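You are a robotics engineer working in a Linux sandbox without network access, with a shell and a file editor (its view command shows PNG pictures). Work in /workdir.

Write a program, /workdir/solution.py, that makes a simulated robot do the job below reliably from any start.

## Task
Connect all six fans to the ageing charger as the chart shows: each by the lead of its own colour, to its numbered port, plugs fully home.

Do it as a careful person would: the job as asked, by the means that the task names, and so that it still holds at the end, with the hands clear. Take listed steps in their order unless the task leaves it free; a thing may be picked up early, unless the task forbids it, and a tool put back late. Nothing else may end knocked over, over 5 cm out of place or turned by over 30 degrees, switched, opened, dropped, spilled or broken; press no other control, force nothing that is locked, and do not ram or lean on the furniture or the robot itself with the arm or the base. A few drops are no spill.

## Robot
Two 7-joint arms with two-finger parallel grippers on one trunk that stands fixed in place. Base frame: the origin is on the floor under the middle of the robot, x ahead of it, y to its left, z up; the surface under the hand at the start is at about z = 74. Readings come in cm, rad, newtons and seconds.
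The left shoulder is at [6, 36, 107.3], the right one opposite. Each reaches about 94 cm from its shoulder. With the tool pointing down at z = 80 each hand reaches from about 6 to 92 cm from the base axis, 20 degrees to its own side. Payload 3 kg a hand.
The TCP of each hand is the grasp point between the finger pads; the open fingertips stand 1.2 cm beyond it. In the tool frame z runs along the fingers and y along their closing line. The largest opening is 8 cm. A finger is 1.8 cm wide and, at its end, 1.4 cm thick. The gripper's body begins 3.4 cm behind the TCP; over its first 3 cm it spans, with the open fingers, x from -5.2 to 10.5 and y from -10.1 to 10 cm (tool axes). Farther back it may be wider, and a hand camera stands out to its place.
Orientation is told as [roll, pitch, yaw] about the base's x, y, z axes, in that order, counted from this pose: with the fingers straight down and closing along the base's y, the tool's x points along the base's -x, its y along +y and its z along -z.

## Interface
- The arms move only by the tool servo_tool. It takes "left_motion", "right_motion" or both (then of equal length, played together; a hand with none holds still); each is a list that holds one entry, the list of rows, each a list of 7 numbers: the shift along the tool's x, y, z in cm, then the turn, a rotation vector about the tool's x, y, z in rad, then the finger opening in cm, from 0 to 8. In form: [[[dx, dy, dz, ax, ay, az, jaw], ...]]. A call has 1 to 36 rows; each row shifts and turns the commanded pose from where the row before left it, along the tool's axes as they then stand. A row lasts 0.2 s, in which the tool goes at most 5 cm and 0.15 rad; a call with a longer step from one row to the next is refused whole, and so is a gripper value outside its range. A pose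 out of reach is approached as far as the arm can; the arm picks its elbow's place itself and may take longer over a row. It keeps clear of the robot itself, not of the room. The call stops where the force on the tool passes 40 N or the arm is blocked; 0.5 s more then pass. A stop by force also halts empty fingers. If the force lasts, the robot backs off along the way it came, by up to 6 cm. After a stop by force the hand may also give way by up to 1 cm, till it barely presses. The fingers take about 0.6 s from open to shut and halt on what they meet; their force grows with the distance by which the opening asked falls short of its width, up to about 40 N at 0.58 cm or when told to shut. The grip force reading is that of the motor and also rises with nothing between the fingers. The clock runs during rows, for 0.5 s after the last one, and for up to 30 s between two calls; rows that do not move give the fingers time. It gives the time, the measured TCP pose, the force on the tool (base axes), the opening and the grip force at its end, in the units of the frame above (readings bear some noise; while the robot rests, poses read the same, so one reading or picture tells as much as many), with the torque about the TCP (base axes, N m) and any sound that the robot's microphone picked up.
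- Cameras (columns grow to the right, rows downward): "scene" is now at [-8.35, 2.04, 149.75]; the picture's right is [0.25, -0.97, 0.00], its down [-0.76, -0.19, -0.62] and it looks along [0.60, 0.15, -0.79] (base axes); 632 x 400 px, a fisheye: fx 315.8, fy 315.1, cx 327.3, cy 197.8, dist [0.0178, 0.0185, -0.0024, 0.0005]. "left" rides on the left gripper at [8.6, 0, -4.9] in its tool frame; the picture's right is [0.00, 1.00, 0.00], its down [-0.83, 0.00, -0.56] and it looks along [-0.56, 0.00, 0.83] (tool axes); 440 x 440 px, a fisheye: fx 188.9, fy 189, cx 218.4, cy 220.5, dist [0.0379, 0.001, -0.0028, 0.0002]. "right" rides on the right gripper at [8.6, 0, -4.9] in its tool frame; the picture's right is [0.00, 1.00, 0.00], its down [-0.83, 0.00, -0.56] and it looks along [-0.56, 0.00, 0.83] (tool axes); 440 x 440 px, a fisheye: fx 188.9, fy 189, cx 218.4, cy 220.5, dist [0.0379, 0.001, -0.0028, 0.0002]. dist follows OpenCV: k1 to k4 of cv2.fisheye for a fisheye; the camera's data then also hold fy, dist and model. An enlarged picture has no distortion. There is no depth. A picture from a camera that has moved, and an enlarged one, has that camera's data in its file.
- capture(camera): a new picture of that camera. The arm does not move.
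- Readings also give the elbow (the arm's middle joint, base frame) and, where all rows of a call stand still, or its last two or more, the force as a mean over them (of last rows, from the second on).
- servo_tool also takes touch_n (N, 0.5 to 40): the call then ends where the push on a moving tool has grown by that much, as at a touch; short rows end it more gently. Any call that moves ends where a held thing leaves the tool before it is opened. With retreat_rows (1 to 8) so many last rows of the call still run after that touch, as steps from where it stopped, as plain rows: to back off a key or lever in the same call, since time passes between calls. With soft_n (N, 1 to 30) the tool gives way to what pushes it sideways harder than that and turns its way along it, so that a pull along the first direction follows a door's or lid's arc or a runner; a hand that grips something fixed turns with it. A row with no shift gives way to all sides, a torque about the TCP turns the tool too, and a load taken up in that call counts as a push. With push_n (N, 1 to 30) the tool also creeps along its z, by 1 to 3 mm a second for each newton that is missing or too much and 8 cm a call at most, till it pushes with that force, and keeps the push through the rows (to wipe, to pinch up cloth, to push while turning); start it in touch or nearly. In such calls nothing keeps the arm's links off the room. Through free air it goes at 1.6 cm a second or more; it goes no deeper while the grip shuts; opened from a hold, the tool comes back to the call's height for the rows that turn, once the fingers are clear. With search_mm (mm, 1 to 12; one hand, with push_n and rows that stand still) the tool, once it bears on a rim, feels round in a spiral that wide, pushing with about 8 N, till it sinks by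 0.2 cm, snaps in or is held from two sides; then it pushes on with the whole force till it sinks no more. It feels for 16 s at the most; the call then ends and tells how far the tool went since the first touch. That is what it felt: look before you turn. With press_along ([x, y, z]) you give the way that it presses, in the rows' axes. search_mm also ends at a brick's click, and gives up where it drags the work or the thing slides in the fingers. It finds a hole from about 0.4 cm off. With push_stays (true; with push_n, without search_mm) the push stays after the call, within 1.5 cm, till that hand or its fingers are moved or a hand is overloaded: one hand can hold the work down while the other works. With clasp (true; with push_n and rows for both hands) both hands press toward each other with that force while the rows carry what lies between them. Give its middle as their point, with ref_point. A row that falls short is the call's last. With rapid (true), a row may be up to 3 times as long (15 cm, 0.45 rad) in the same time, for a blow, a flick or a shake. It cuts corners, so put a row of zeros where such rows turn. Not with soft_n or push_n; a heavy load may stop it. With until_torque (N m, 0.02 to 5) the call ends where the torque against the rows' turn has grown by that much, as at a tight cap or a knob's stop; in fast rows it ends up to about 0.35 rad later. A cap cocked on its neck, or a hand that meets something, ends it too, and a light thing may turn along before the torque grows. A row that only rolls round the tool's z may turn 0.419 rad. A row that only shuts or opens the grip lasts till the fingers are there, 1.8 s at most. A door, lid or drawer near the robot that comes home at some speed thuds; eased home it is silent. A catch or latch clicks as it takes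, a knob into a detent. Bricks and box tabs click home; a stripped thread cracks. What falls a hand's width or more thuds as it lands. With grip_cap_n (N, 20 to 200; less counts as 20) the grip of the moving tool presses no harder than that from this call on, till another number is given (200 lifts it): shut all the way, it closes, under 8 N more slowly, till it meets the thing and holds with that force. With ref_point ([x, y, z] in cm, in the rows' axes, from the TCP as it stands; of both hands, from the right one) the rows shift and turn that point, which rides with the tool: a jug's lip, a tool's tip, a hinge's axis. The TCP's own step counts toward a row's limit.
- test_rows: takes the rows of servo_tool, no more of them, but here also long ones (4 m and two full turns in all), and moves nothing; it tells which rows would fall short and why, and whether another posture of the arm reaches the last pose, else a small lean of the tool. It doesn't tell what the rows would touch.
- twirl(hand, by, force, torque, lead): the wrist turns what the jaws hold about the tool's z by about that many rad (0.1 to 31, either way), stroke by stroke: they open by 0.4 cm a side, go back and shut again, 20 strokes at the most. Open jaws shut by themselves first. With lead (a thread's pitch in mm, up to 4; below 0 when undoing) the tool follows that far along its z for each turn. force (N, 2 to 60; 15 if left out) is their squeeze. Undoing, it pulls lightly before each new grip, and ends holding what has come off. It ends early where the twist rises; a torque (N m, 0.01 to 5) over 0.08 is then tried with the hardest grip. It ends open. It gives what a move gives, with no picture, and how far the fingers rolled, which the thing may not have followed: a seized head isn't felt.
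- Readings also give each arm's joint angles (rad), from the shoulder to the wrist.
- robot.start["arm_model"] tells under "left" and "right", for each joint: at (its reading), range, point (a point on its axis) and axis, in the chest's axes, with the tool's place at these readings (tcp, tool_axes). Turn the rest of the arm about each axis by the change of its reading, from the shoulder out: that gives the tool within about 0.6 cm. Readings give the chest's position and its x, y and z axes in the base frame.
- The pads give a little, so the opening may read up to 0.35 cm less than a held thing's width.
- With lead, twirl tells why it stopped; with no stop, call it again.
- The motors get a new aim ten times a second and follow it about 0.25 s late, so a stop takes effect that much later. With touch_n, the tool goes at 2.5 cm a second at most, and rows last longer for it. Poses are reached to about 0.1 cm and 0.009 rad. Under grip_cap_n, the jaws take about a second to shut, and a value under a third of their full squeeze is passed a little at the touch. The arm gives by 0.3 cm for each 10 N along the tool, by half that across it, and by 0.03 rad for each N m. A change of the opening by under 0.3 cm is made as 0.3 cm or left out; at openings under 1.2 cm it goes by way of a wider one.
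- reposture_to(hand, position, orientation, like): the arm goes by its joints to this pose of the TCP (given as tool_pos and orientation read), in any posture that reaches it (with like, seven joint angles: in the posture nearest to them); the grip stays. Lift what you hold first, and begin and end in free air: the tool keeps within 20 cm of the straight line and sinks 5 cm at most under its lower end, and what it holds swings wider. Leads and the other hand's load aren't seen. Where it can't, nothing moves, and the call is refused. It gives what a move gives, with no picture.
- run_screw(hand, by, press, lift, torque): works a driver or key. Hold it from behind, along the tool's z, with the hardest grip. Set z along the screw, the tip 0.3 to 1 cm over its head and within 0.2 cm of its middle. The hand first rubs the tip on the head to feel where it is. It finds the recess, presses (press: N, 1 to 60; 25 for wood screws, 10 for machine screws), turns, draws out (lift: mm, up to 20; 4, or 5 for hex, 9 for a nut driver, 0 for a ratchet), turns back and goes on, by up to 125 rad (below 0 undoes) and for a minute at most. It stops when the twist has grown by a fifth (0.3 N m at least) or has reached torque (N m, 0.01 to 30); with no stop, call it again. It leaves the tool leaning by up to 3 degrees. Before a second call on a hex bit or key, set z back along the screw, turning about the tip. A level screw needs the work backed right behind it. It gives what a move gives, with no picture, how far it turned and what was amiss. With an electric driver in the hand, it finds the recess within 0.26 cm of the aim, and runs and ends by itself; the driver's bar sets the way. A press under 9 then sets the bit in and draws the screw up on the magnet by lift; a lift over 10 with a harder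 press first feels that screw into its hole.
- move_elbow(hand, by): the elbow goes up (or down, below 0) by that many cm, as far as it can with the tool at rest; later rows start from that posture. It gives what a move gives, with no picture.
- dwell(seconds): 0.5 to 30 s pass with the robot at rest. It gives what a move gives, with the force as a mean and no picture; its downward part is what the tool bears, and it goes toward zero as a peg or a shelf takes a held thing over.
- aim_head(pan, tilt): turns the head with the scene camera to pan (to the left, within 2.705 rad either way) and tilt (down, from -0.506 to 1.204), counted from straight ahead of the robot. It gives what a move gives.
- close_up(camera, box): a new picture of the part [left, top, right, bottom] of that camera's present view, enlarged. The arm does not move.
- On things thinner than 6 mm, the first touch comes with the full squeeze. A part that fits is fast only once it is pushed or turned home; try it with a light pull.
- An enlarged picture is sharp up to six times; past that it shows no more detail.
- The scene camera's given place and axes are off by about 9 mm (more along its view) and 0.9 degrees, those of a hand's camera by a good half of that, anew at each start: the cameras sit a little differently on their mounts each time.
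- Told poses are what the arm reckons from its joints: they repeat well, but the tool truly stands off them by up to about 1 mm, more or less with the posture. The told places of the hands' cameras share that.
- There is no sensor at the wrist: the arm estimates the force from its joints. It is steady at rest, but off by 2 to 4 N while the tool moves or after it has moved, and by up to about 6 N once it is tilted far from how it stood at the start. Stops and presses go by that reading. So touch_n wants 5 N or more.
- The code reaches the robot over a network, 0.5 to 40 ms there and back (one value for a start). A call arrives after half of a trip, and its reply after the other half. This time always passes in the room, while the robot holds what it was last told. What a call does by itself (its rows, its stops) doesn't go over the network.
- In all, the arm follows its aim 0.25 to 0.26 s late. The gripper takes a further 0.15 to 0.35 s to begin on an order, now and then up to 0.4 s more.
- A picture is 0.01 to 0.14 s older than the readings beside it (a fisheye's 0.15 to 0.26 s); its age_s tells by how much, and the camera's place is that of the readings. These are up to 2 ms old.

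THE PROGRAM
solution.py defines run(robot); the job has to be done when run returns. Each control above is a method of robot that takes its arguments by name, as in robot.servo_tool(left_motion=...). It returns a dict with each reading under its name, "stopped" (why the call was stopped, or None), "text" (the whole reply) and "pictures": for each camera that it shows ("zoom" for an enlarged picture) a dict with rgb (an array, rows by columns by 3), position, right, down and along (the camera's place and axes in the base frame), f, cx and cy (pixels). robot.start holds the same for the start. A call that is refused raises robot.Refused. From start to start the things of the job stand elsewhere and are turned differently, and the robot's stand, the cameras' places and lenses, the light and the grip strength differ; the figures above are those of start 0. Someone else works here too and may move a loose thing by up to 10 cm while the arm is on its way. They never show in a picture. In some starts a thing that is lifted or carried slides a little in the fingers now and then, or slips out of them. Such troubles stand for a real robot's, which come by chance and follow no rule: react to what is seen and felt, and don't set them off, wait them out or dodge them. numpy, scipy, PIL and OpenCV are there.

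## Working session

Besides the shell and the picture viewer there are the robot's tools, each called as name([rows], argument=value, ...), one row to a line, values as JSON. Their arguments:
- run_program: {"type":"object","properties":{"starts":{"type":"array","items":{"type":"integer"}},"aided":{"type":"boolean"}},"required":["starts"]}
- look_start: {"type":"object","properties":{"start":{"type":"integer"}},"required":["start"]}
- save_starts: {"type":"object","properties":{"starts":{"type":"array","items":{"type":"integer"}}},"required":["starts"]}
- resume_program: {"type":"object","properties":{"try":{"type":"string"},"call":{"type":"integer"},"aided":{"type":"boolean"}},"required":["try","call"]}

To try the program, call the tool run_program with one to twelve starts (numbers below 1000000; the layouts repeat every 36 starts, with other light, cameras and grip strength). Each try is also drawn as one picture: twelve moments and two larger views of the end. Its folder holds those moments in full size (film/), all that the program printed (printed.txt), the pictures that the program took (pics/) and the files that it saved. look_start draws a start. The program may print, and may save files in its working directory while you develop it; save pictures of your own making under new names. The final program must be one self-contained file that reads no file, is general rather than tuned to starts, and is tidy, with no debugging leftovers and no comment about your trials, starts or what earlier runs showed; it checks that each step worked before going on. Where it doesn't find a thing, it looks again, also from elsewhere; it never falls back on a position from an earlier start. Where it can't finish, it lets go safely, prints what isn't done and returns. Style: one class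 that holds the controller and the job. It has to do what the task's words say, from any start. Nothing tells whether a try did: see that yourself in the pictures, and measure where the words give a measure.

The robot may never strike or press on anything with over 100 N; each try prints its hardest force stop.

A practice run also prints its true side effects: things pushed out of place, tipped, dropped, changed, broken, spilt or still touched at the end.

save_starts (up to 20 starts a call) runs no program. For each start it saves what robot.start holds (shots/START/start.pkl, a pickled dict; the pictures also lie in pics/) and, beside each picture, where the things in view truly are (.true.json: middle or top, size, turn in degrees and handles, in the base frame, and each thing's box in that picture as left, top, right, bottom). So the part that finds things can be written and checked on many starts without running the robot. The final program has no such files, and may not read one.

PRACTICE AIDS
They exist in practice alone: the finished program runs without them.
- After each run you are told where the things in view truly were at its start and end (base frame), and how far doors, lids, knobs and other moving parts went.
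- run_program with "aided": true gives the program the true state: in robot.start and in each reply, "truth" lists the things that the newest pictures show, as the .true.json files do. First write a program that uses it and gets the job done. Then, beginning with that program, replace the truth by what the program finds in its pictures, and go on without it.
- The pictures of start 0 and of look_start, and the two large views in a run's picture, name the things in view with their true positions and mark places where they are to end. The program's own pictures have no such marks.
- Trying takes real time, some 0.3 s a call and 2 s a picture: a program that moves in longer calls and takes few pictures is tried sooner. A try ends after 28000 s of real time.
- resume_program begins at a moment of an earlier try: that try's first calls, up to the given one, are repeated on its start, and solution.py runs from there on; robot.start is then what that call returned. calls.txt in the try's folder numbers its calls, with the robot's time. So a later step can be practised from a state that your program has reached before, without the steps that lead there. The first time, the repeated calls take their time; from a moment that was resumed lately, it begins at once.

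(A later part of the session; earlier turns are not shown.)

run_program(starts=[141,177,213,118,190,172,55,91,89,83,77,106])

```text
start 141: the program ran to its end; ended at 827 s after 622 calls; force stops 0; side effects: none; picture: runs/074_start141/film.png
truly, at the start (base frame, cm): blue charge lead middle [48.3, 28.9, 74.4]; blue wide plug middle [62.3, 28.2, 74.4], turned -84.0 degrees; blue narrow plug middle [61.7, 32.1, 74.4], turned -84.0 degrees; yellow charge lead middle [44.5, 26.2, 74.2]; yellow wide plug middle [55.2, 17.3, 74.4], turned -123.0 degrees; yellow narrow plug middle [57.3, 20.7, 74.4], turned -123.0 degrees; green charge lead middle [50.5, 16.3, 74.4]; green wide plug middle [62.9, 10.4, 74.4], turned -107.0 degrees; green narrow plug middle [64.0, 14.3, 74.4], turned -107.0 degrees; purple charge lead middle [50.6, 9.3, 74.2]; purple wide plug middle [63.7, 4.6, 74.4], turned -118.0 degrees; purple narrow plug middle [61.8, 1.1, 74.4], turned -118.0 degrees; white charge lead middle [42.3, -10.8, 74.2]; white wide plug middle [56.2, -9.6, 74.4], turned -94.0 degrees; white narrow plug middle [55.9, -13.6, 74.4], turned -94.0 degrees; pink charge lead middle [50.3, -26.3, 74.2]
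truly, at the end (base frame, cm): blue charge lead middle [56.2, 19.3, 76.9]; blue wide plug middle [66.8, 6.5, 78.0], turned 90.0 degrees; blue narrow plug middle [66.9, 30.5, 79.0], turned -90.0 degrees; yellow charge lead middle [54.6, 13.1, 75.9]; yellow wide plug middle [66.7, 0.5, 77.9], turned -90.0 degrees; yellow narrow plug middle [66.9, 23.5, 79.0], turned -90.0 degrees; green charge lead middle [53.6, 13.3, 75.9]; green wide plug middle [66.8, 9.5, 78.0], turned -90.0 degrees; green narrow plug middle [66.9, 16.5, 79.0], turned -90.0 degrees; purple charge lead middle [54.8, -6.8, 75.8]; purple wide plug middle [66.7, -5.5, 78.0], turned -88.0 degrees; purple narrow plug middle [66.9, -12.6, 79.0], turned -90.0 degrees; white charge lead middle [54.6, -8.2, 76.0]; white wide plug middle [66.8, 3.5, 78.0], turned -90.0 degrees; white narrow plug middle [66.9, -19.5, 79.0], turned -90.0 degrees; pink charge lead middle [54.8, -15.3, 76.0]
All six fans are connected as the chart shows.
seated 12 attempts 17 real 1000

start 177: the program ran to its end; ended at 748 s after 581 calls; force stops 0; side effects: none; picture: runs/074_start177/film.png
truly, at the start (base frame, cm): blue charge lead middle [48.3, 28.9, 74.4]; blue wide plug middle [62.3, 28.2, 74.4], turned -84.0 degrees; blue narrow plug middle [61.7, 32.1, 74.4], turned -84.0 degrees; yellow charge lead middle [44.5, 26.2, 74.2]; yellow wide plug middle [55.2, 17.3, 74.4], turned -123.0 degrees; yellow narrow plug middle [57.3, 20.7, 74.4], turned -123.0 degrees; green charge lead middle [50.5, 16.3, 74.4]; green wide plug middle [62.9, 10.4, 74.4], turned -107.0 degrees; green narrow plug middle [64.0, 14.3, 74.4], turned -107.0 degrees; purple charge lead middle [50.6, 9.3, 74.2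]; purple wide plug middle [63.7, 4.6, 74.4], turned -118.0 degrees; purple narrow plug middle [61.8, 1.1, 74.4], turned -118.0 degrees; white charge lead middle [42.3, -10.8, 74.2]; white wide plug middle [56.2, -9.6, 74.4], turned -94.0 degrees; white narrow plug middle [55.9, -13.6, 74.4], turned -94.0 degrees; pink charge lead middle [50.3, -26.3, 74.2]
truly, at the end (base frame, cm): blue charge lead middle [54.8, 17.9, 76.3]; blue wide plug middle [66.8, 6.5, 78.0], turned -90.0 degrees; blue narrow plug middle [66.9, 30.5, 79.0], turned -90.0 degrees; yellow charge lead middle [54.7, 13.8, 76.1]; yellow wide plug middle [66.7, 0.5, 77.9], turned -90.0 degrees; yellow narrow plug middle [66.9, 23.4, 79.0], turned -90.0 degrees; green charge lead middle [53.5, 13.0, 76.0]; green wide plug middle [66.7, 9.5, 78.0], turned -91.0 degrees; green narrow plug middle [66.9, 16.5, 79.0], turned -90.0 degrees; purple charge lead middle [54.8, -6.7, 75.8]; purple wide plug middle [66.7, -5.6, 78.0], turned -86.0 degrees; purple narrow plug middle [66.9, -12.6, 79.0], turned -91.0 degrees; white charge lead middle [54.6, -8.0, 76.0]; white wide plug middle [66.7, 3.5, 77.9], turned -91.0 degrees; white narrow plug middle [66.9, -19.5, 79.0], turned -90.0 degrees; pink charge lead middle [54.8, -15.3, 76.0]
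All six fans are connected as the chart shows.
seated 12 attempts 17 real 962

start 213: the program ran to its end; ended at 754 s after 578 calls; force stops 0; side effects: none; picture: runs/074_start213/film.png
truly, at the start (base frame, cm): blue charge lead middle [48.3, 28.9, 74.4]; blue wide plug middle [62.3, 28.2, 74.4], turned -84.0 degrees; blue narrow plug middle [61.7, 32.1, 74.4], turned -84.0 degrees; yellow charge lead middle [44.5, 26.2, 74.2]; yellow wide plug middle [55.2, 17.3, 74.4], turned -123.0 degrees; yellow narrow plug middle [57.3, 20.7, 74.4], turned -123.0 degrees; green charge lead middle [50.5, 16.3, 74.4]; green wide plug middle [62.9, 10.4, 74.4], turned -107.0 degrees; green narrow plug middle [64.0, 14.3, 74.4], turned -107.0 degrees; purple charge lead middle [50.6, 9.3, 74.2]; purple wide plug middle [63.7, 4.6, 74.4], turned -118.0 degrees; purple narrow plug middle [61.8, 1.1, 74.4], turned -118.0 degrees; white charge lead middle [42.3, -10.8, 74.2]; white wide plug middle [56.2, -9.6, 74.4], turned -94.0 degrees; white narrow plug middle [55.9, -13.6, 74.4], turned -94.0 degrees; pink charge lead middle [50.3, -26.3, 74.2]
truly, at the end (base frame, cm): blue charge lead middle [56.7, 19.8, 76.6]; blue wide plug middle [66.8, 6.5, 78.0], turned 90.0 degrees; blue narrow plug middle [66.9, 30.5, 79.0], turned -90.0 degrees; yellow charge lead middle [54.6, 13.1, 76.0]; yellow wide plug middle [66.7, 0.5, 77.9], turned -90.0 degrees; yellow narrow plug middle [66.9, 23.5, 79.0], turned -90.0 degrees; green charge lead middle [53.6, 14.0, 76.1]; green wide plug middle [66.7, 9.5, 78.0], turned -90.0 degrees; green narrow plug middle [66.9, 16.4, 79.0], turned -90.0 degrees; purple charge lead middle [54.7, -6.8, 75.8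]; purple wide plug middle [66.7, -5.6, 78.0], turned -86.0 degrees; purple narrow plug middle [66.9, -12.5, 79.0], turned -91.0 degrees; white charge lead middle [54.5, -8.1, 75.9]; white wide plug middle [66.8, 3.5, 78.0], turned -90.0 degrees; white narrow plug middle [66.9, -19.4, 79.0], turned -90.0 degrees; pink charge lead middle [54.8, -15.3, 76.0]
All six fans are connected as the chart shows.
seated 12 attempts 16 real 962

start 118: the program ran to its end; ended at 1068 s after 826 calls; force stops 0; side effects: none; picture: runs/074_start118/film.png
truly, at the start (base frame, cm): blue charge lead middle [45.5, 21.7, 74.2]; blue wide plug middle [57.1, 13.9, 74.4], turned -116.0 degrees; blue narrow plug middle [58.8, 17.5, 74.4], turned -116.0 degrees; yellow charge lead middle [43.0, 8.3, 74.2]; yellow wide plug middle [56.7, 5.7, 74.4], turned -92.0 degrees; yellow narrow plug middle [56.8, 9.7, 74.4], turned -92.0 degrees; green charge lead middle [44.1, -1.9, 74.3]; green wide plug middle [58.2, -2.3, 74.4], turned -86.0 degrees; green narrow plug middle [57.3, 1.4, 74.4], turned -74.0 degrees; purple charge lead middle [45.0, -8.1, 74.2]; purple wide plug middle [58.2, -9.9, 74.4], turned -93.0 degrees; purple narrow plug middle [57.9, -13.7, 74.4], turned -101.0 degrees; white charge lead middle [44.2, -27.1, 74.2]; white wide plug middle [55.1, -18.4, 74.4], turned -60.0 degrees; white narrow plug middle [57.1, -21.8, 74.4], turned -60.0 degrees; pink charge lead middle [45.5, -41.6, 74.2]
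truly, at the end (base frame, cm): blue charge lead middle [49.7, 8.2, 76.0]; blue wide plug middle [61.7, -3.6, 78.0], turned -86.0 degrees; blue narrow plug middle [61.9, 20.5, 79.0], turned -90.0 degrees; yellow charge lead middle [49.7, 1.7, 75.8]; yellow wide plug middle [61.7, -9.6, 78.0], turned -89.0 degrees; yellow narrow plug middle [61.9, 13.5, 79.0], turned -90.0 degrees; green charge lead middle [53.3, -2.5, 76.3]; green wide plug middle [61.7, -0.5, 78.0], turned 90.0 degrees; green narrow plug middle [61.9, 6.4, 79.0], turned -89.0 degrees; purple charge lead middle [49.7, -15.1, 75.7]; purple wide plug middle [61.7, -15.5, 77.9], turned -90.0 degrees; purple narrow plug middle [61.9, -22.5, 79.0], turned -90.0 degrees; white charge lead middle [49.7, -18.2, 75.7]; white wide plug middle [61.7, -6.6, 78.0], turned -86.0 degrees; white narrow plug middle [61.9, -29.5, 79.0], turned -90.0 degrees; pink charge lead middle [52.9, -24.7, 77.0]
All six fans are connected as the chart shows.
seated 12 attempts 24 real 1446

start 190: the program ran to its end; ended at 1094 s after 804 calls; force stops 0; side effects: none; picture: runs/074_start190/film.png
truly, at the start (base frame, cm): blue charge lead middle [45.5, 21.7, 74.2]; blue wide plug middle [57.1, 13.9, 74.4], turned -116.0 degrees; blue narrow plug middle [58.8, 17.5, 74.4], turned -116.0 degrees; yellow charge lead middle [43.0, 8.3, 74.2]; yellow wide plug middle [56.7, 5.7, 74.4], turned -92.0 degrees; yellow narrow plug middle [56.8, 9.7, 74.4], turned -92.0 degrees; green charge lead middle [44.1, -1.9, 74.3]; green wide plug middle [58.2, -2.3, 74.4], turned -86.0 degrees; green narrow plug middle [57.3, 1.4, 74.4], turned -74.0 degrees; purple charge lead middle [45.0, -8.1, 74.2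]; purple wide plug middle [58.2, -9.9, 74.4], turned -93.0 degrees; purple narrow plug middle [57.9, -13.7, 74.4], turned -101.0 degrees; white charge lead middle [44.2, -27.1, 74.2]; white wide plug middle [55.1, -18.4, 74.4], turned -60.0 degrees; white narrow plug middle [57.1, -21.8, 74.4], turned -60.0 degrees; pink charge lead middle [45.5, -41.6, 74.2]
truly, at the end (base frame, cm): blue charge lead middle [49.6, 8.6, 76.0]; blue wide plug middle [61.7, -3.5, 78.0], turned -89.0 degrees; blue narrow plug middle [61.9, 20.4, 79.0], turned -90.0 degrees; yellow charge lead middle [49.7, 0.9, 75.8]; yellow wide plug middle [61.7, -9.5, 78.0], turned -91.0 degrees; yellow narrow plug middle [61.9, 13.5, 79.0], turned -89.0 degrees; green charge lead middle [51.3, -2.1, 76.4]; green wide plug middle [61.8, -0.5, 78.0], turned -90.0 degrees; green narrow plug middle [61.9, 6.4, 79.0], turned -89.0 degrees; purple charge lead middle [49.5, -15.2, 76.0]; purple wide plug middle [61.7, -15.5, 78.0], turned -89.0 degrees; purple narrow plug middle [61.9, -22.5, 79.0], turned -90.0 degrees; white charge lead middle [49.5, -18.5, 75.9]; white wide plug middle [61.7, -6.6, 78.0], turned -86.0 degrees; white narrow plug middle [61.9, -29.6, 79.0], turned -90.0 degrees; pink charge lead middle [49.7, -24.3, 75.9]
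All six fans are connected as the chart shows.
seated 12 attempts 26 real 1445

start 172: the program ran to its end; ended at 658 s after 510 calls; force stops 0; side effects: none; picture: runs/074_start172/film.png
truly, at the start (base frame, cm): blue charge lead middle [38.7, 33.7, 74.2]; blue wide plug middle [52.2, 30.1, 74.4], turned -96.0 degrees; blue narrow plug middle [52.6, 34.1, 74.4], turned -96.0 degrees; yellow charge lead middle [37.9, 15.8, 74.2]; yellow wide plug middle [51.7, 18.4, 74.4], turned -78.0 degrees; yellow narrow plug middle [50.0, 22.2, 74.4], turned -78.0 degrees; green charge lead middle [38.9, 16.1, 74.4]; green wide plug middle [51.0, 9.3, 74.4], turned -110.0 degrees; green narrow plug middle [52.3, 12.9, 74.4], turned -107.0 degrees; purple charge lead middle [43.8, 4.2, 74.4]; purple wide plug middle [57.4, 8.2, 74.4], turned -105.0 degrees; purple narrow plug middle [56.3, 4.4, 74.4], turned -105.0 degrees; white charge lead middle [44.8, 2.7, 74.2]; white wide plug middle [57.8, -2.2, 74.4], turned -119.0 degrees; white narrow plug middle [55.8, -5.7, 74.4], turned -119.0 degrees; pink charge lead middle [35.7, -18.6, 74.2]
truly, at the end (base frame, cm): blue charge lead middle [49.8, 24.6, 76.0]; blue wide plug middle [61.8, 11.5, 78.0], turned -90.0 degrees; blue narrow plug middle [61.9, 35.5, 79.0], turned -90.0 degrees; yellow charge lead middle [51.9, 20.9, 76.7]; yellow wide plug middle [61.7, 5.6, 77.9], turned -94.0 degrees; yellow narrow plug middle [61.9, 28.5, 79.0], turned -90.0 degrees; green charge lead middle [48.7, 19.0, 75.7]; green wide plug middle [61.8, 14.5, 78.0], turned -90.0 degrees; green narrow plug middle [61.9, 21.5, 79.0], turned -90.0 degrees; purple charge lead middle [49.9, -7.5, 75.9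]; purple wide plug middle [61.7, -0.5, 78.0], turned -88.0 degrees; purple narrow plug middle [61.9, -7.4, 79.0], turned -90.0 degrees; white charge lead middle [49.5, -3.3, 76.1]; white wide plug middle [61.7, 8.5, 78.0], turned -89.0 degrees; white narrow plug middle [61.9, -14.5, 79.0], turned -90.0 degrees; pink charge lead middle [49.7, -9.7, 76.3]
All six fans are connected as the chart shows.
seated 12 attempts 14 real 804

start 55: the program ran to its end; ended at 939 s after 705 calls; force stops 0; side effects: none; picture: runs/074_start55/film.png
truly, at the start (base frame, cm): blue charge lead middle [45.2, 13.5, 74.2]; blue wide plug middle [58.3, 8.8, 74.4], turned -101.0 degrees; blue narrow plug middle [59.1, 12.8, 74.4], turned -101.0 degrees; yellow charge lead middle [53.4, 13.4, 74.3]; yellow wide plug middle [67.0, 14.2, 74.4], turned -79.0 degrees; yellow narrow plug middle [66.2, 18.2, 74.4], turned -79.0 degrees; green charge lead middle [57.5, -0.3, 74.3]; green wide plug middle [69.7, 6.3, 74.4], turned -54.0 degrees; green narrow plug middle [67.3, 9.5, 74.4], turned -54.0 degrees; purple charge lead middle [52.4, -3.1, 74.3]; purple wide plug middle [66.2, -5.0, 74.4], turned -106.0 degrees; purple narrow plug middle [65.1, -9.0, 74.4], turned -105.0 degrees; white charge lead middle [48.2, -15.9, 74.3]; white wide plug middle [62.1, -13.0, 74.4], turned -88.0 degrees; white narrow plug middle [61.8, -16.9, 74.4], turned -90.0 degrees; pink charge lead middle [47.8, -19.5, 74.3]
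truly, at the end (base frame, cm): blue charge lead middle [59.9, 11.6, 76.0]; blue wide plug middle [71.7, 1.4, 78.0], turned -87.0 degrees; blue narrow plug middle [71.9, 25.5, 79.0], turned -90.0 degrees; yellow charge lead middle [59.6, 8.7, 76.0]; yellow wide plug middle [71.7, -4.5, 78.0], turned -90.0 degrees; yellow narrow plug middle [71.9, 18.5, 79.0], turned -90.0 degrees; green charge lead middle [58.7, 6.1, 75.8]; green wide plug middle [71.8, 4.5, 78.0], turned -90.0 degrees; green narrow plug middle [71.9, 11.4, 79.0], turned -90.0 degrees; purple charge lead middle [59.3, -10.4, 75.6]; purple wide plug middle [71.7, -10.5, 78.0], turned -90.0 degrees; purple narrow plug middle [71.9, -17.5, 79.0], turned -90.0 degrees; white charge lead middle [60.1, -12.4, 76.1]; white wide plug middle [71.7, -1.5, 78.0], turned -91.0 degrees; white narrow plug middle [71.9, -24.4, 79.0], turned -90.0 degrees; pink charge lead middle [59.8, -18.9, 76.3]
All six fans are connected as the chart shows.
seated 12 attempts 20 real 1189

start 91: the program ran to its end; ended at 919 s after 680 calls; force stops 0; side effects: none; picture: runs/074_start91/film.png
truly, at the start (base frame, cm): blue charge lead middle [45.2, 13.5, 74.2]; blue wide plug middle [58.3, 8.9, 74.4], turned -101.0 degrees; blue narrow plug middle [59.1, 12.8, 74.4], turned -101.0 degrees; yellow charge lead middle [53.4, 13.4, 74.3]; yellow wide plug middle [67.0, 14.3, 74.4], turned -79.0 degrees; yellow narrow plug middle [66.2, 18.2, 74.4], turned -79.0 degrees; green charge lead middle [57.5, -0.3, 74.3]; green wide plug middle [69.7, 6.3, 74.4], turned -54.0 degrees; green narrow plug middle [67.3, 9.6, 74.4], turned -54.0 degrees; purple charge lead middle [52.4, -3.1, 74.3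]; purple wide plug middle [66.2, -5.0, 74.4], turned -106.0 degrees; purple narrow plug middle [65.1, -8.9, 74.4], turned -105.0 degrees; white charge lead middle [48.2, -15.9, 74.3]; white wide plug middle [62.1, -13.0, 74.4], turned -88.0 degrees; white narrow plug middle [61.8, -16.9, 74.4], turned -90.0 degrees; pink charge lead middle [47.8, -19.5, 74.3]
truly, at the end (base frame, cm): blue charge lead middle [59.8, 12.6, 76.0]; blue wide plug middle [71.7, 1.4, 77.9], turned -86.0 degrees; blue narrow plug middle [71.9, 25.5, 79.0], turned -90.0 degrees; yellow charge lead middle [59.6, 8.6, 76.1]; yellow wide plug middle [71.7, -4.5, 78.0], turned -90.0 degrees; yellow narrow plug middle [71.9, 18.5, 79.0], turned -90.0 degrees; green charge lead middle [58.8, 5.6, 75.9]; green wide plug middle [71.8, 4.5, 78.0], turned -90.0 degrees; green narrow plug middle [71.9, 11.4, 79.0], turned -90.0 degrees; purple charge lead middle [58.5, -13.4, 75.6]; purple wide plug middle [71.7, -10.5, 78.0], turned -90.0 degrees; purple narrow plug middle [71.9, -17.5, 79.0], turned -90.0 degrees; white charge lead middle [59.7, -12.3, 75.8]; white wide plug middle [71.8, -1.5, 78.0], turned -90.0 degrees; white narrow plug middle [71.8, -24.3, 78.9], turned -93.0 degrees; pink charge lead middle [59.9, -20.1, 75.9]
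All six fans are connected as the chart shows.
seated 12 attempts 19 real 1166

start 89: the program ran to its end; ended at 620 s after 478 calls; force stops 0; side effects: none; picture: runs/074_start89/film.png
truly, at the start (base frame, cm): blue charge lead middle [37.3, 18.9, 74.1]; blue wide plug middle [50.7, 22.6, 74.4], turned -66.0 degrees; blue narrow plug middle [49.1, 26.3, 74.4], turned -66.0 degrees; yellow charge lead middle [46.6, 16.9, 74.2]; yellow wide plug middle [60.3, 19.8, 74.4], turned -70.0 degrees; yellow narrow plug middle [58.9, 23.5, 74.4], turned -70.0 degrees; green charge lead middle [48.9, 7.4, 74.2]; green wide plug middle [62.0, 2.6, 74.4], turned -102.0 degrees; green narrow plug middle [62.8, 6.6, 74.4], turned -102.0 degrees; purple charge lead middle [48.8, -7.0, 74.2]; purple wide plug middle [61.9, -2.1, 74.4], turned -78.0 degrees; purple narrow plug middle [62.7, -6.0, 74.4], turned -80.0 degrees; white charge lead middle [49.1, -5.9, 74.3]; white wide plug middle [61.1, -12.8, 74.4], turned -125.0 degrees; white narrow plug middle [58.8, -16.0, 74.4], turned -125.0 degrees; pink charge lead middle [45.0, -19.5, 74.2]
truly, at the end (base frame, cm): blue charge lead middle [54.6, 17.3, 76.2]; blue wide plug middle [66.7, 6.6, 78.0], turned -93.0 degrees; blue narrow plug middle [66.9, 30.5, 79.0], turned -90.0 degrees; yellow charge lead middle [54.7, 13.2, 76.2]; yellow wide plug middle [66.8, 0.5, 78.0], turned -90.0 degrees; yellow narrow plug middle [66.9, 23.5, 79.0], turned -90.0 degrees; green charge lead middle [53.5, 13.9, 75.7]; green wide plug middle [66.7, 9.6, 78.0], turned -94.0 degrees; green narrow plug middle [66.9, 16.5, 79.0], turned -90.0 degrees; purple charge lead middle [53.9, -9.4, 75.7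]; purple wide plug middle [66.7, -5.6, 78.0], turned -86.0 degrees; purple narrow plug middle [66.9, -12.5, 79.0], turned -90.0 degrees; white charge lead middle [56.1, -10.9, 76.4]; white wide plug middle [66.7, 3.5, 78.0], turned -91.0 degrees; white narrow plug middle [66.9, -19.5, 79.0], turned -90.0 degrees; pink charge lead middle [54.7, -14.7, 76.2]
All six fans are connected as the chart shows.
seated 12 attempts 13 real 760

start 83: the program ran to its end; ended at 563 s after 435 calls; force stops 0; side effects: none; picture: runs/074_start83/film.png
truly, at the start (base frame, cm): blue charge lead middle [40.9, 30.3, 74.2]; blue wide plug middle [53.5, 24.4, 74.4], turned -107.0 degrees; blue narrow plug middle [54.6, 28.3, 74.4], turned -107.0 degrees; yellow charge lead middle [45.6, 21.6, 74.3]; yellow wide plug middle [58.6, 18.7, 74.4], turned -103.0 degrees; yellow narrow plug middle [59.5, 22.6, 74.4], turned -103.0 degrees; green charge lead middle [44.4, 13.1, 74.2]; green wide plug middle [57.2, 7.6, 74.4], turned -105.0 degrees; green narrow plug middle [58.2, 11.4, 74.4], turned -105.0 degrees; purple charge lead middle [48.5, -1.9, 74.2]; purple wide plug middle [62.4, -0.7, 74.4], turned -93.0 degrees; purple narrow plug middle [62.0, -4.6, 74.4], turned -95.0 degrees; white charge lead middle [46.1, -7.1, 74.3]; white wide plug middle [59.4, -11.7, 74.4], turned -116.0 degrees; white narrow plug middle [57.3, -15.2, 74.4], turned -118.0 degrees; pink charge lead middle [41.2, -28.1, 74.2]
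truly, at the end (base frame, cm): blue charge lead middle [54.5, 18.5, 76.2]; blue wide plug middle [66.7, 6.6, 78.0], turned -94.0 degrees; blue narrow plug middle [66.9, 30.5, 79.0], turned -90.0 degrees; yellow charge lead middle [56.0, 12.4, 76.5]; yellow wide plug middle [66.7, 0.5, 78.0], turned -89.0 degrees; yellow narrow plug middle [66.9, 23.5, 79.0], turned -90.0 degrees; green charge lead middle [53.6, 14.7, 75.8]; green wide plug middle [66.7, 9.6, 78.0], turned -93.0 degrees; green narrow plug middle [66.9, 16.5, 79.0], turned -90.0 degrees; purple charge lead middle [54.9, -7.7, 75.9]; purple wide plug middle [66.7, -5.6, 78.0], turned -88.0 degrees; purple narrow plug middle [66.9, -12.5, 79.0], turned -90.0 degrees; white charge lead middle [54.5, -8.1, 76.0]; white wide plug middle [66.8, 3.5, 78.0], turned -90.0 degrees; white narrow plug middle [66.9, -19.5, 79.0], turned -90.0 degrees; pink charge lead middle [54.7, -14.7, 76.2]
All six fans are connected as the chart shows.
seated 12 attempts 12 real 678

start 77: the program ran to its end; ended at 595 s after 473 calls; force stops 0; side effects: none; picture: runs/074_start77/film.png
truly, at the start (base frame, cm): blue charge lead middle [37.8, 14.4, 74.2]; blue wide plug middle [51.6, 12.6, 74.4], turned -89.0 degrees; blue narrow plug middle [51.5, 16.6, 74.4], turned -89.0 degrees; yellow charge lead middle [40.9, -1.6, 74.2]; yellow wide plug middle [54.8, -0.5, 74.4], turned -77.0 degrees; yellow narrow plug middle [53.9, 3.4, 74.4], turned -77.0 degrees; green charge lead middle [40.3, -10.5, 74.4]; green wide plug middle [54.0, -10.5, 74.4], turned -90.0 degrees; green narrow plug middle [53.7, -6.6, 74.4], turned -85.0 degrees; purple charge lead middle [43.2, -13.0, 74.3];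 purple wide plug middle [57.3, -14.5, 74.4], turned -98.0 degrees; purple narrow plug middle [55.9, -18.0, 74.4], turned -106.0 degrees; white charge lead middle [43.5, -16.2, 74.5]; white wide plug middle [56.7, -22.8, 74.4], turned -124.0 degrees; white narrow plug middle [52.8, -25.0, 74.4], turned -116.0 degrees; pink charge lead middle [38.3, -41.7, 74.2]
truly, at the end (base frame, cm): blue charge lead middle [49.6, 3.8, 76.2]; blue wide plug middle [61.8, -8.5, 78.0], turned -90.0 degrees; blue narrow plug middle [61.9, 15.5, 79.0], turned -90.0 degrees; yellow charge lead middle [49.5, -2.7, 76.0]; yellow wide plug middle [61.7, -14.5, 77.9], turned -90.0 degrees; yellow narrow plug middle [61.9, 8.4, 79.0], turned -89.0 degrees; green charge lead middle [48.4, -1.8, 75.8]; green wide plug middle [61.7, -5.5, 77.9], turned -90.0 degrees; green narrow plug middle [61.9, 1.5, 79.0], turned -90.0 degrees; purple charge lead middle [48.6, -23.3, 75.6]; purple wide plug middle [61.7, -20.5, 77.9], turned -89.0 degrees; purple narrow plug middle [61.9, -27.5, 79.0], turned -90.0 degrees; white charge lead middle [49.6, -23.2, 76.0]; white wide plug middle [61.7, -11.5, 78.0], turned -90.0 degrees; white narrow plug middle [61.9, -34.5, 79.0], turned -90.0 degrees; pink charge lead middle [49.7, -29.8, 76.2]
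All six fans are connected as the chart shows.
seated 12 attempts 12 real 754

start 106: the program ran to its end; ended at 795 s after 592 calls; force stops 1, the hardest at 40 N; side effects: none; picture: runs/074_start106/film.png
truly, at the start (base frame, cm): blue charge lead middle [40.1, 25.2, 74.3]; blue wide plug middle [52.6, 19.8, 74.4], turned -110.0 degrees; blue narrow plug middle [54.2, 23.4, 74.4], turned -104.0 degrees; yellow charge lead middle [42.9, 18.3, 74.2]; yellow wide plug middle [53.8, 9.4, 74.4], turned -121.0 degrees; yellow narrow plug middle [55.5, 13.1, 74.4], turned -121.0 degrees; green charge lead middle [41.1, 1.7, 74.3]; green wide plug middle [55.0, 1.3, 74.4], turned -85.0 degrees; green narrow plug middle [54.4, 5.5, 74.4], turned -89.0 degrees; purple charge lead middle [44.6, -1.0, 74.2]; purple wide plug middle [56.6, -7.9, 74.4], turned -128.0 degrees; purple narrow plug middle [54.1, -11.0, 74.4], turned -129.0 degrees; white charge lead middle [42.2, -12.0, 74.2]; white wide plug middle [55.3, -16.8, 74.4], turned -119.0 degrees; white narrow plug middle [53.4, -20.3, 74.4], turned -119.0 degrees; pink charge lead middle [32.7, -27.6, 74.1]
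truly, at the end (base frame, cm): blue charge lead middle [49.8, 12.1, 76.2]; blue wide plug middle [61.7, 1.5, 78.0], turned -91.0 degrees; blue narrow plug middle [61.9, 25.4, 79.0], turned -90.0 degrees; yellow charge lead middle [49.6, 8.9, 76.2]; yellow wide plug middle [61.7, -4.4, 78.0], turned -94.0 degrees; yellow narrow plug middle [61.9, 18.5, 79.0], turned -90.0 degrees; green charge lead middle [51.7, 1.5, 76.0]; green wide plug middle [61.7, 4.6, 78.0], turned -93.0 degrees; green narrow plug middle [61.9, 11.5, 79.0], turned -90.0 degrees; purple charge lead middle [51.5, -10.0, 75.8]; purple wide plug middle [61.8, -10.5, 78.0], turned -90.0 degrees; purple narrow plug middle [61.9, -17.4, 79.0], turned -90.0 degrees; white charge lead middle [49.7, -13.5, 75.8]; white wide plug middle [61.7, -1.4, 78.0], turned -93.0 degrees; white narrow plug middle [61.9, -24.5, 79.0], turned -90.0 degrees; pink charge lead middle [49.7, -19.4, 76.0]
All six fans are connected as the chart shows.
seated 12 attempts 19 real 1094
```

```bash
cd /workdir && cp -r src tmp/src_v14 && python3 brief.py 074_start106 074_start118 074_start190 | cut -c1-330
```

```text
## 074_start106
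#33 pink N [#35 home in True [-16.4 -24.25 0.5 ]] R s1.00 @-16.3 -24.2 0.4 rpy -0.0 0.0 0.2 | g 0.0 -0.8 0.1 w1.08 | h s1.00 0.73 -0.92 rpy 0.00 -0.02 -0.00 | p 0.14 0.14 16N ok
#60 white N [#62 home in True [ -9.6 -17.4 0.5]] R s1.00 @-9.5 -17.4 0.4 rpy -0.1 0.0 -0.5 | g 0.0 -0.8 0.1 w1.08 | h s1.00 0.76 -0.95 rpy 0.00 -0.03 -0.00 | p 0.23 0.23 15N ok
#87 green N [#89 home in True [-8.6 8.45 0.5 ]] R s1.00 @-8.5 8.5 0.4 rpy 0.0 -0.0 0.0 | g 0.0 -0.8 0.1 w1.11 | h s1.00 0.83 -0.95 rpy 0.00 -0.01 -0.00 | p -0.38 0.23 22N ok
#115 green W [#117 home in True [-7.8 4.05 0.5 ]] R s1.00 @-7.8 4.1 0.5 rpy -0.0 0.0 0.2 | g 0.0 -1.1 0.1 w1.51 | h s1.00 1.12 -0.86 rpy 0.00 -0.00 -0.00 | p 0.07 0.07 15N ok
#143 blue N [#146 home in True [-8.682 26.373 0.5 ]] L s1.00 @-8.7 26.4 0.4 rpy -0.0 -0.0 -0.2 | g 0.0 -0.8 0.1 w1.11 | h s1.00 0.80 -0.88 rpy 0.00 0.00 0.00 | p 0.18 0.18 15N ok
#171 blue W [#173 home in True [-10.382 22.573 0.5 ]] L s1.00 @-10.4 22.6 0.5 rpy 0.0 0.0 -0.2 | g 0.0 -1.8 0.2 w1.51 | h s1.00 1.77 -0.89 rpy 0.00 -0.01 0.01 | p -0.03 -0.03 18N ok
#200 yellow N [#202 home in True [-7.504 16.071 0.5 ]] L s1.00 @-7.4 16.0 0.4 rpy 0.0 0.0 -0.5 | g 0.0 -0.8 0.1 entry -0.5 0.0 w1.08 unhook-0.8 | h s1.00 0.89 -0.93 rpy 0.00 -0.02 -0.00 | p 0.17 0.17 14N ok
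#232 white W [#234 home in True [ -7.713 -13.779 0.5 ]] L s0.97 @-7.7 -13.7 0.5 rpy 0.0 0.0 -0.5 | g 0.0 -1.8 0.1 w1.51 | h s0.91 1.80 -0.82 rpy 0.00 -0.00 0.01 | p 0.04 0.04 14N ok
#261 purple N [#264 home in True [-9.3 -7.65 0.5 ]] R s1.00 @-9.2 -7.7 0.4 rpy 0.0 0.0 -0.8 | g 0.0 -0.8 0.1 w1.11 | h s0.95 0.76 -0.87 rpy -0.00 -0.03 0.00 | p 0.20 0.20 15N ok
#289 purple W [#291 home in True [-5.5 -5.65 0.5 ]] R s0.97 @-5.4 -5.7 0.4 rpy -0.0 0.0 -1.3 | g 6.1 -6.0 0.1 INDIRECT skew1.1 anchor -13 8 15 entry -1.5 1.0 [#316 stop row 1 ( LIMIT None] w0.16 | lay -14.7 -3.0 -1.2
#324 purple W [#326 home in True [-6.95 -3.8 0.5 ]] [#328 home in True [-7.15 -3.9 0.5 ]] R s1.00 @-7.2 -3.9 0.8 rpy 1.5 0.0 0.2 [#334 topple 1.0 [(True_, True), (True_, False)]] [#334 topple -1.0 [(True_, False), (True_, True)]] | g 2.0 -0.5 0.1 INDIRECT anchor -18 5 18 tangled entry 0.0 0.0 w0.78 | lay -7.4 -16.5 -0.5
#351 purple W [#353 home in True [ -6.3 -15.95 0.5 ]] R s0.96 @-6.3 -16.1 1.1 rpy 0.4 0.4 -0.7 | g 2.3 -1.4 1.1 INDIRECT skew0.3 anchor -15 0 18 entry 0.0 -0.5 w1.49 | lay -12.3 -20.3 -1.2
#379 yellow W [#381 home in True [-9.143 12.447 0.5 ]] R s0.98 @-9.2 12.5 0.5 rpy 0.1 0.0 -0.5 | g 0.0 -1.8 0.1 w1.51 unhook-1.8 | h s1.00 1.75 -0.86 rpy -0.00 -0.01 -0.01 | p 0.13 0.13 20N ok
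#409 pink W [#411 home in True [-17.1 -20.15 0.5 ]] R s0.97 @-17.1 -20.2 0.4 rpy 0.1 0.0 0.1 | g 0.0 -1.8 0.1 w1.51 | h s1.00 1.76 -0.83 rpy -0.00 -0.01 -0.00 | p 0.07 0.07 15N ok
#438 purple W [#440 home in True [-11.65 -21.6 0.5 ]] R s1.00 @-11.6 -21.6 0.7 rpy -0.0 0.3 -1.3 | g 0.0 -1.8 0.9 entry 0.5 -0.5 w1.51 | h s1.00 1.43 -0.87 rpy 0.00 -0.04 -0.05 | lay -12.1 -20.2 -1.3
#466 purple W [#468 home in True [-11.721 -21.385 0.5 ]] R s1.00 @-11.7 -21.5 0.7 rpy -0.0 0.2 -1.3 | g 2.0 -0.5 0.5 INDIRECT anchor -17 -4 18 entry 0.0 0.0 w1.51 | lay -16.2 -25.8 -1.2
#493 purple W [#495 home in True [-16.3 -25.25 0.5 ]] R s1.00 @-16.2 -25.4 0.6 rpy -0.0 0.1 -1.4 | g 0.0 -1.8 0.5 entry -0.0 0.0 w1.51 | h s1.00 1.55 -1.00 rpy 0.00 0.01 -0.03 | lay -16.5 -23.7 -1.4
#521 purple W [#523 home in True [-16.218 -24.785 0.5 ]] R s1.00 @-16.3 -24.9 0.6 rpy -0.0 0.1 -1.5 | g 2.0 -0.5 0.4 INDIRECT anchor -15 -7 18 w1.51 | lay -19.4 -24.8 -1.2
#542 purple W [#544 home in True [-19.25 -24.85 0.5 ]] R s1.00 @-19.3 -24.9 0.6 rpy -0.0 0.1 -1.5 | g 0.0 -1.8 0.5 w1.51 | h s1.00 1.70 -0.83 rpy -0.00 -0.02 -0.01 | p 0.07 0.07 14N ok
## 074_start118
#33 pink N [#35 home in True [ -3.7 -34.55 0.5 ]] [#37 home in True [ -3.7 -34.55 0.5 ]] R s1.00 @-3.6 -34.5 0.4 rpy 0.0 -0.0 0.1 | g 0.0 -0.8 0.1 w1.09 | h s1.00 0.81 -1.00 rpy 0.00 -0.02 -0.00 | p 0.20 0.20 16N ok
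#62 white N [#64 home in True [ -5.8 -13.8 0.5]] R s0.91 @-5.8 -13.8 0.4 rpy 0.0 -0.0 0.5 | g 0.2 -1.2 0.1 w1.09 | h s0.25 1.26 -0.96 rpy 0.00 -0.01 -0.00 | p 0.19 0.19 14N ok
#89 purple N [#91 home in True [-5.15 -5.7 0.5 ]] R s1.00 @-5.0 -5.7 0.4 rpy 0.1 -0.0 -0.2 | g 0.0 -0.8 0.1 w1.12 | h s1.00 0.80 -0.89 rpy -0.00 -0.02 0.00 | p 0.18 0.18 15N ok
#116 purple W [#118 home in True [-4.55 -1.7 0.5 ]] R s0.99 @-4.5 -1.8 0.5 rpy 0.1 0.0 -0.2 | g 0.2 -1.4 0.1 w1.51 | h s0.96 1.36 -0.91 rpy -0.00 -0.00 -0.01 | p 0.05 0.05 18N ok
#144 blue N [#147 home in True [-4.125 25.564 0.5 ]] L s1.00 @-4.0 25.5 0.3 rpy 0.0 0.0 -0.4 | g 2.1 -1.8 0.1 INDIRECT anchor -22 34 18 w1.09 | lay -8.8 31.6 -0.2
#166 blue N [#168 home in True [-6.5 31.45 0.5 ]] L s1.00 @-6.4 31.4 0.3 rpy 0.0 -0.0 -0.4 | g 0.0 -0.8 0.1 w1.12 | h s1.00 0.71 -0.95 rpy -0.00 -0.01 -0.00 | p 0.22 0.22 16N ok
#193 yellow N [#195 home in True [-6.127 17.715 0.5 ]] L s1.00 @-6.1 17.8 0.3 rpy 0.0 -0.0 -0.0 | g 0.0 -0.8 0.1 w1.09 | h s1.00 0.71 -0.97 rpy -0.00 -0.01 -0.00 | p 0.22 0.22 13N ok
#220 yellow W [#222 home in True [-6.427 13.715 0.5 ]] L s1.00 @-6.3 13.8 0.4 rpy -0.0 0.0 -0.0 | g 0.0 -1.1 0.1 w1.51 | h s1.00 1.13 -0.95 rpy 0.00 -0.01 -0.00 | p 0.05 0.05 15N ok
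#248 green N [#250 home in True [-5.68 9.414 0.5 ]] L s1.00 @-5.5 9.5 0.4 rpy 0.0 -0.0 0.2 | g 0.0 -0.8 0.1 w1.09 | h s1.00 0.75 -0.99 rpy -0.00 -0.01 -0.00 | p 0.20 0.20 12N ok
#275 green W [#277 home in True [-4.58 4.714 0.5 ]] L s0.99 @-4.5 4.7 0.4 rpy -0.1 0.0 0.9 | g 4.5 -3.0 0.1 INDIRECT skew-0.8 anchor -8 -0 6 entry -0.0 0.0 [#297 stop row 5 ( touch 7] down -0.03 -0.03 0.79
#301 green W [#303 home in True [-4.645 4.629 0.5 ]] L s1.00 @-4.5 4.7 0.4 rpy 0.0 0.0 0.9 | g 5.0 -5.0 0.1 INDIRECT skew-0.7 anchor -19 -4 17 entry 0.5 1.5 w0.16 | lay -13.7 5.4 0.9 [PADS 0.00 0.17] [PADS 0.00 0.18]
#349 green W [#351 home in True [-10.47 7.434 0.5 ]] [#353 home in True [-10.47 7.434 0.5 ]] R s0.91 @-10.6 7.4 0.7 rpy -0.0 0.2 -1.7 | g 2.8 -0.5 0.5 INDIRECT skew0.6 anchor -19 4 15 entry -1.0 -3.5 [#373 stop row 5 ( touch 7] down -0.14 0.00 0.46
#377 white W [#379 home in True [ -8. -10.4 0.5]] R s0.80 @-7.9 -10.4 0.4 rpy 0.1 0.0 0.5 | g 0.0 -1.8 0.1 entry 1.5 0.5 w1.51 unhook-4.5 | h s0.90 1.85 -0.89 rpy -0.00 0.00 -0.01 | p 0.05 0.06 16N ok
#412 pink W [#414 home in True [ -3.8 -30.45 0.5 ]] R s0.96 @-3.7 -30.4 0.4 rpy 0.0 0.0 -0.1 | g 3.7 -4.0 0.1 INDIRECT anchor -22 -36 18 entry 1.0 -1.5 w0.21 unhook-4.5 | lay -11.2 -27.8 0.5
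#438 pink W [#440 home in True [ -6.7 -26.1 0.5]] R s0.95 @-6.6 -26.0 0.7 rpy 0.0 0.2 0.6 | g 0.1 -1.8 0.8 entry 0.0 1.0 down 0.01 -0.03 0.17
#460 pink W [#462 home in True [ -6.382 -26.536 0.5 ]] R s0.96 @-6.3 -26.5 0.8 rpy -0.0 0.3 0.5 | g 2.0 -0.5 0.6 INDIRECT anchor -24 -36 18 entry 0.5 0.5 [#479 stop row 6 ( touch 7] down 0.03 -0.08 0.26
#484 pink W [#486 home in True [ -6.08 -26.638 0.5 ]] R s1.00 @-6.0 -26.5 0.6 rpy 0.0 0.2 0.7 | g 3.1 -1.8 0.6 entry 0.0 0.5 [#501 stop row 5 ( touch 7] down 0.01 -0.07 0.40
#506 green W [#509 home in True [-9.344 7.737 0.5 ]] L s0.90 @-9.4 7.7 0.4 rpy -0.0 0.0 -1.8 | g 5.7 -4.0 0.4 INDIRECT skew1.2 anchor -17 4 15 entry -2.5 2.0
#538 blue W [#540 home in True [-5.925 22.064 0.5 ]] L s0.91 @-5.9 22.0 0.4 rpy 0.0 0.0 -0.4 | g 0.9 -1.8 0.1 skew0.1 entry -0.0 0.5 w1.53 unhook-3.2 | h s1.00 1.76 -0.89 rpy 0.00 0.00 -0.16 | p 0.00 0.00 17N ok
#574 green W [#576 home in True [-10.353 11.205 0.5 ]] [#578 home in True [-10.053 10.905 0.5 ]] L s0.91 @-10.0 10.9 0.4 rpy -0.0 0.0 -0.7 | g 0.0 -1.8 0.1 entry -1.0 0.5 w1.53 unhook-4.2 | h s1.00 1.74 -0.93 rpy -0.00 -0.04 0.13 | p 0.06 0.06 14N ok
#611 pink W [#614 home in True [ -5.88 -26.743 0.5 ]] R s1.00 @-5.7 -26.8 0.6 rpy -0.0 0.2 0.7 | g 3.6 -3.0 0.5 INDIRECT skew0.1 anchor -23 -36 18 entry 1.0 1.0
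#634 pink W [#636 home in True [ -5.644 -27.151 0.5 ]] R s0.92 @-5.6 -27.1 0.7 rpy 0.0 0.2 0.8 | g 4.1 -5.0 0.4 INDIRECT skew-0.3 anchor -22 -37 18 w0.26 | lay -16.3 -26.4 1.0 [#650 heard pop] 
     #674 seat pink n s0.02 0.00 -0.08 0.06 -0.06 -0.07 
     #674 seat pink n s0.05 -0.70 -0.36 -0.07 0.02 -0.19 
     #678 seat pink n s0.08 0.20 0.03 0.01 0.03 0.04 
     #678 seat pink n s0.12 -0.40 0.06 0.12 -0.10 -0.00
#678 pink N [#680 home in True [ -7.525 -22.7 0.5 ]] [#682 home in True [ -7.525 -22.7 0.5 ]] R s1.00 @-7.5 -22.8 0.5 rpy -0.0 0.1 0.0 | g 0.0 -0.8 0.3 entry -0.5 0.0 w1.09 | h s1.00 0.72 -0.98 rpy -0.00 -0.01 0.00 | p 0.14 0.14 17N ok
#712 pink W [#714 home in True [-11.425 -23.6 0.5 ]] [#716 home in True [-11.425 -23.5 0.5 ]] R s1.00 @-11.6 -23.5 1.0 rpy 0.1 0.4 1.9 | g 0.0 -1.8 1.3 w1.51 | h s1.00 1.74 -0.88 rpy 0.01 0.00 -0.05 | p -0.42 -0.07 27N ok [press pinw 0.14] [press purw -0.64] [press purn 0.15]
## 074_start190
#33 pink N [#35 home in True [ -3.65 -34.6 0.5 ]] [#37 home in True [ -3.65 -34.6 0.5 ]] R s1.00 @-3.6 -34.6 0.4 rpy 0.0 -0.0 0.1 | g 0.0 -0.8 0.1 w1.13 | h s1.00 0.64 -0.95 rpy 0.00 -0.02 0.00 | p 0.10 0.10 15N ok
#62 white N [#64 home in True [ -5.8 -13.8 0.5]] R s0.87 @-5.8 -13.8 0.3 rpy 0.0 -0.0 0.5 | g 0.2 -1.2 0.1 w1.10 | h s0.90 1.18 -0.94 rpy -0.00 -0.02 0.00 | p 0.15 0.15 14N ok
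#89 purple N [#91 home in True [-5.1 -5.7 0.5]] R s1.00 @-5.0 -5.7 0.4 rpy 0.0 0.0 -0.2 | g 0.0 -0.8 0.1 w1.10 | h s1.00 0.76 -0.99 rpy -0.00 -0.03 0.00 | p 0.14 0.14 12N ok
#116 purple W [#118 home in True [-4.6 -1.7 0.5]] R s0.99 @-4.5 -1.8 0.4 rpy 0.0 0.0 -0.2 | g 0.2 -1.4 0.1 w1.51 | h s1.00 1.30 -0.87 rpy 0.00 -0.04 0.00 | p -0.03 -0.02 15N ok
#144 blue N [#147 home in True [-4.116 25.482 0.5 ]] [#149 home in True [-4.116 25.482 0.5 ]] L s1.00 @-4.1 25.5 0.4 rpy 0.1 -0.0 -0.4 | g 2.1 -1.8 0.1 INDIRECT anchor -22 34 18 w1.07 | lay -8.8 31.6 -0.2
#168 blue N [#170 home in True [-6.5 31.35 0.5 ]] L s1.00 @-6.5 31.3 0.4 rpy 0.1 0.0 -0.4 | g 0.0 -0.8 0.1 w1.10 | h s1.00 0.76 -0.96 rpy 0.00 -0.01 0.00 | p 0.23 0.23 13N ok
#195 yellow N [#197 home in True [-6.168 17.682 0.5 ]] L s1.00 @-6.1 17.8 0.4 rpy 0.0 -0.0 -0.0 | g 0.0 -0.8 0.1 w1.10 | h s1.00 0.76 -0.94 rpy 0.00 -0.02 -0.00 | p 0.24 0.24 10N ok
#222 yellow W [#224 home in True [-6.368 13.682 0.5 ]] L s1.00 @-6.3 13.7 0.4 rpy -0.0 0.0 -0.0 | g 0.0 -1.1 0.1 w1.51 | h s1.00 1.13 -0.93 rpy 0.00 -0.01 0.00 | p 0.12 0.12 17N ok
#250 green N [#252 home in True [-5.721 9.382 0.5 ]] L s1.00 @-5.6 9.5 0.4 rpy 0.0 -0.0 0.2 | g 0.0 -0.8 0.1 w1.07 | h s1.00 0.80 -0.99 rpy 0.00 -0.01 0.00 | p 0.24 0.24 13N ok
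#277 green W [#279 home in True [-4.621 4.582 0.5 ]] L s1.00 @-4.5 4.7 0.4 rpy 0.0 0.0 0.9 | g 4.5 -3.0 0.1 INDIRECT skew-0.9 anchor -20 -4 17 entry 0.0 0.0 [#299 stop row 5 ( touch 7] down 0.00 -0.02 0.81
#303 green W [#305 home in True [-4.504 4.654 0.5 ]] L s1.00 @-4.5 4.7 0.4 rpy 0.0 0.0 0.9 | g 5.0 -5.0 0.1 INDIRECT skew-0.7 anchor -19 -4 17 entry 0.5 1.5 w0.20 | lay -13.7 5.7 0.9 [PADS 0.00 0.17] [PADS 0.00 0.04]
#351 green W [#353 home in True [-12.179 7.316 0.5 ]] [#355 home in True [-11.979 7.516 0.5 ]] R s0.85 @-12.0 7.3 0.8 rpy -0.1 0.3 -1.7 | g 2.8 -0.5 0.6 INDIRECT skew0.6 anchor -20 2 14 entry 0.5 -3.0 [#376 stop row 4 ( touch 7] down -0.15 -0.01 0.52
#380 white W [#382 home in True [ -8. -10.4 0.5]] R s0.81 @-7.9 -10.4 0.4 rpy 0.0 0.0 0.5 | g 0.0 -1.8 0.1 entry 1.5 0.5 w1.51 unhook-4.5 | h s0.90 1.80 -0.90 rpy 0.00 0.00 0.02 | p 0.04 0.04 14N ok
#415 pink W [#417 home in True [ -3.65 -30.5 0.5 ]] R s0.88 @-3.6 -30.5 0.4 rpy 0.0 0.0 -0.1 | g 3.7 -4.0 0.1 INDIRECT anchor -22 -36 18 entry 1.0 -1.5 w0.17 unhook-4.5 | lay -11.2 -27.6 0.5
#441 pink W [#443 home in True [ -6.1 -25.95 0.5 ]] R s0.94 @-6.0 -26.0 0.5 rpy 0.0 0.1 -0.1 | g 0.1 -1.8 0.5 entry 0.0 0.0 w1.51 | h s1.00 1.89 -1.08 rpy -0.00 0.12 -0.03 | p -0.11 -0.03 24N ok
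#477 green W [#480 home in True [-9.796 6.334 0.5 ]] L s0.92 @-10.4 6.6 0.8 rpy -1.5 0.0 3.0 [#486 topple 1.0 [(False, False), (False, False)]] [#486 topple -1.0 [(False, False), (False, False)]] | g 2.1 0.9 0.1 INDIRECT anchor -1 17 14 tangled entry 0.0 2.5 w0.78 | lay -22.8 2.8 -2.6
#503 blue W [#505 home in True [-6.016 22.082 0.5 ]] L s0.92 @-5.9 22.0 0.4 rpy 0.0 0.0 -0.4 | g 0.9 -1.8 0.1 skew0.1 entry 0.0 0.5 w1.54 unhook-3.2 | h s1.00 1.83 -0.86 rpy -0.00 0.01 -0.15 | p 0.06 0.05 20N ok
#539 green W [#541 home in True [-21.6 3.35 0.5 ]] L s0.94 @-21.8 3.4 0.9 rpy 1.2 0.0 -2.2 [#547 topple 1.0 [(True_, True), (True_, False)]] [#547 topple -1.0 [(True_, True), (True_, True)]] [#550 stop row 4 ( touch 6] [#551 rolled [0.01 0.4 1.783] [-1.7 3.2 7.3]] [#552 rolled [0.024 0.113 1.712] [0.2 1.6 9.2]] [#553 rolled [-0.
#560 green W [#562 home in True [-22.36 4.083 0.5 ]] L s0.96 @-22.4 4.0 0.9 rpy -0.9 0.0 -1.8 | g 2.0 -0.5 0.1 INDIRECT anchor -9 9 18 tangled w0.78 | lay -25.6 -7.4 -2.4
#581 green W [#583 home in True [-25.5 -6.75 0.5 ]] L s0.97 @-25.5 -6.7 0.8 rpy 1.6 0.0 -1.8 [#589 topple -1.0 [(True_, True), (True_, True)]] [#592 stop row 5 ( touch 6] [#593 rolled [-0.033 0.488 1.734] [2.6 3.7 8.6]] [#594 rolled [-0.041 -0.087 1.826] [0.4 3.8 8.1]] [#595 rolled [-0.022 -0.674 1.728] [-1.7 2.6 6.5]] [#596 rol
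#602 green W [#604 home in True [-25.153 -6.538 0.5 ]] L s0.99 @-25.2 -6.4 0.8 rpy 1.6 0.0 -1.7 [#610 topple 1.0 [(True_, True), (True_, False)]] | g 2.1 0.2 0.1 INDIRECT anchor -13 7 18 tangled w0.78 | lay -25.1 -14.2 -2.1
#623 green W [#625 home in True [-24.6 -12. 0.5]] L s0.98 @-24.5 -12.0 0.8 rpy 1.6 0.0 -1.7 [#631 topple -1.0 [(True_, False), (True_, True)]] [#631 topple 1.0 [(True_, True), (True_, False)]] | g 2.4 0.9 0.1 INDIRECT anchor -16 4 18 tangled down 0.03 0.00 0.16 w0.78 | lay -24.6 -15.6 -2.0
#644 green W [#646 home in True [-23.45 -10.25 0.5 ]] [#648 home in True [-23.35 -10.55 0.5 ]] L s0.98 @-23.6 -10.4 0.8 rpy 1.5 -0.0 -1.4 [#654 topple -1.0 [(True_, True), (True_, False)]] [#654 topple 1.0 [(True_, True), (True_, False)]] | g 4.0 0.9 0.4 INDIRECT anchor -16 5 18 tangled w0.78 | lay -24.6 -15.6 -2.0
#667 green W [#669 home in True [-23.85 -12.95 0.5 ]] L s0.97 @-23.9 -12.9 0.8 rpy 1.5 0.0 -1.6 [#675 topple -1.0 [(True_, False), (True_, True)]] [#675 topple 1.0 [(True_, True), (True_, False)]] | g 3.0 0.2 0.4 INDIRECT anchor -16 4 18 tangled w0.78 | lay -16.0 -17.2 -1.5
#688 green W [#690 home in True [-16.3 -15.8 0.5]] L s0.94 @-16.4 -15.8 0.9 rpy 1.4 0.0 -1.2 [#696 topple -1.0 [(True_, True), (True_, False)]] [#696 topple 1.0 [(True_, True), (True_, False)]] | g 4.1 -5.0 1.4 INDIRECT anchor -18 2 18 tangled w0.20 | lay -16.6 -10.9 -1.5
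#710 green W [#712 home in True [-15.6 -16.65 0.5 ]] L s0.94 @-15.6 -16.7 0.8 rpy 0.3 0.1 -1.4 | g 0.4 -1.8 0.5 w1.65 | h s0.97 1.78 -0.76 rpy 0.21 0.02 -0.02 | p -0.32 -0.24 28N FAIL [press grew 0.07 snap] 
     #754 seat blue n s0.99 0.16 -0.04 -0.03 -0.05 -0.00 [press pinw 0.09]
```

```bash
cd /workdir && python3 mkfinal.py && cp final.py solution.py && cp final.py tmp/final_v14.py && python3 -c "import solution; print('ok')" && grep -n "#" solution.py | grep -v -- "-----" ; grep -n "print(" solution.py
```

```text
const INTER_AREA
const MORPH_CLOSE
const INTER_LINEAR
const TM_CCORR
const TCP
1486 lines; longest 120 ; over 130: 0
ok
18:# The robot
26:# The leads: the wide plug goes into the charger, the narrow one into the fan
35:# The bench, in its own axes, and the chart's digits as 5 x 8 patterns of ink
47:# Looking: the head's (pan, tilt), a hand camera's (distance, bearing, elevation), and labels of pixels
55:# Handling: heights over the table, grips, the (roll, height) that tips a cable off a finger, and patience
1466:            print(f"A step broke off: {trouble!r}")
1479:            print(f"Not done: the {colour} lead is not fully home in {'the charger' if kind == 'wide' else 'its fan'}.")
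1481:            print("All six fans are connected as the chart shows.")
```

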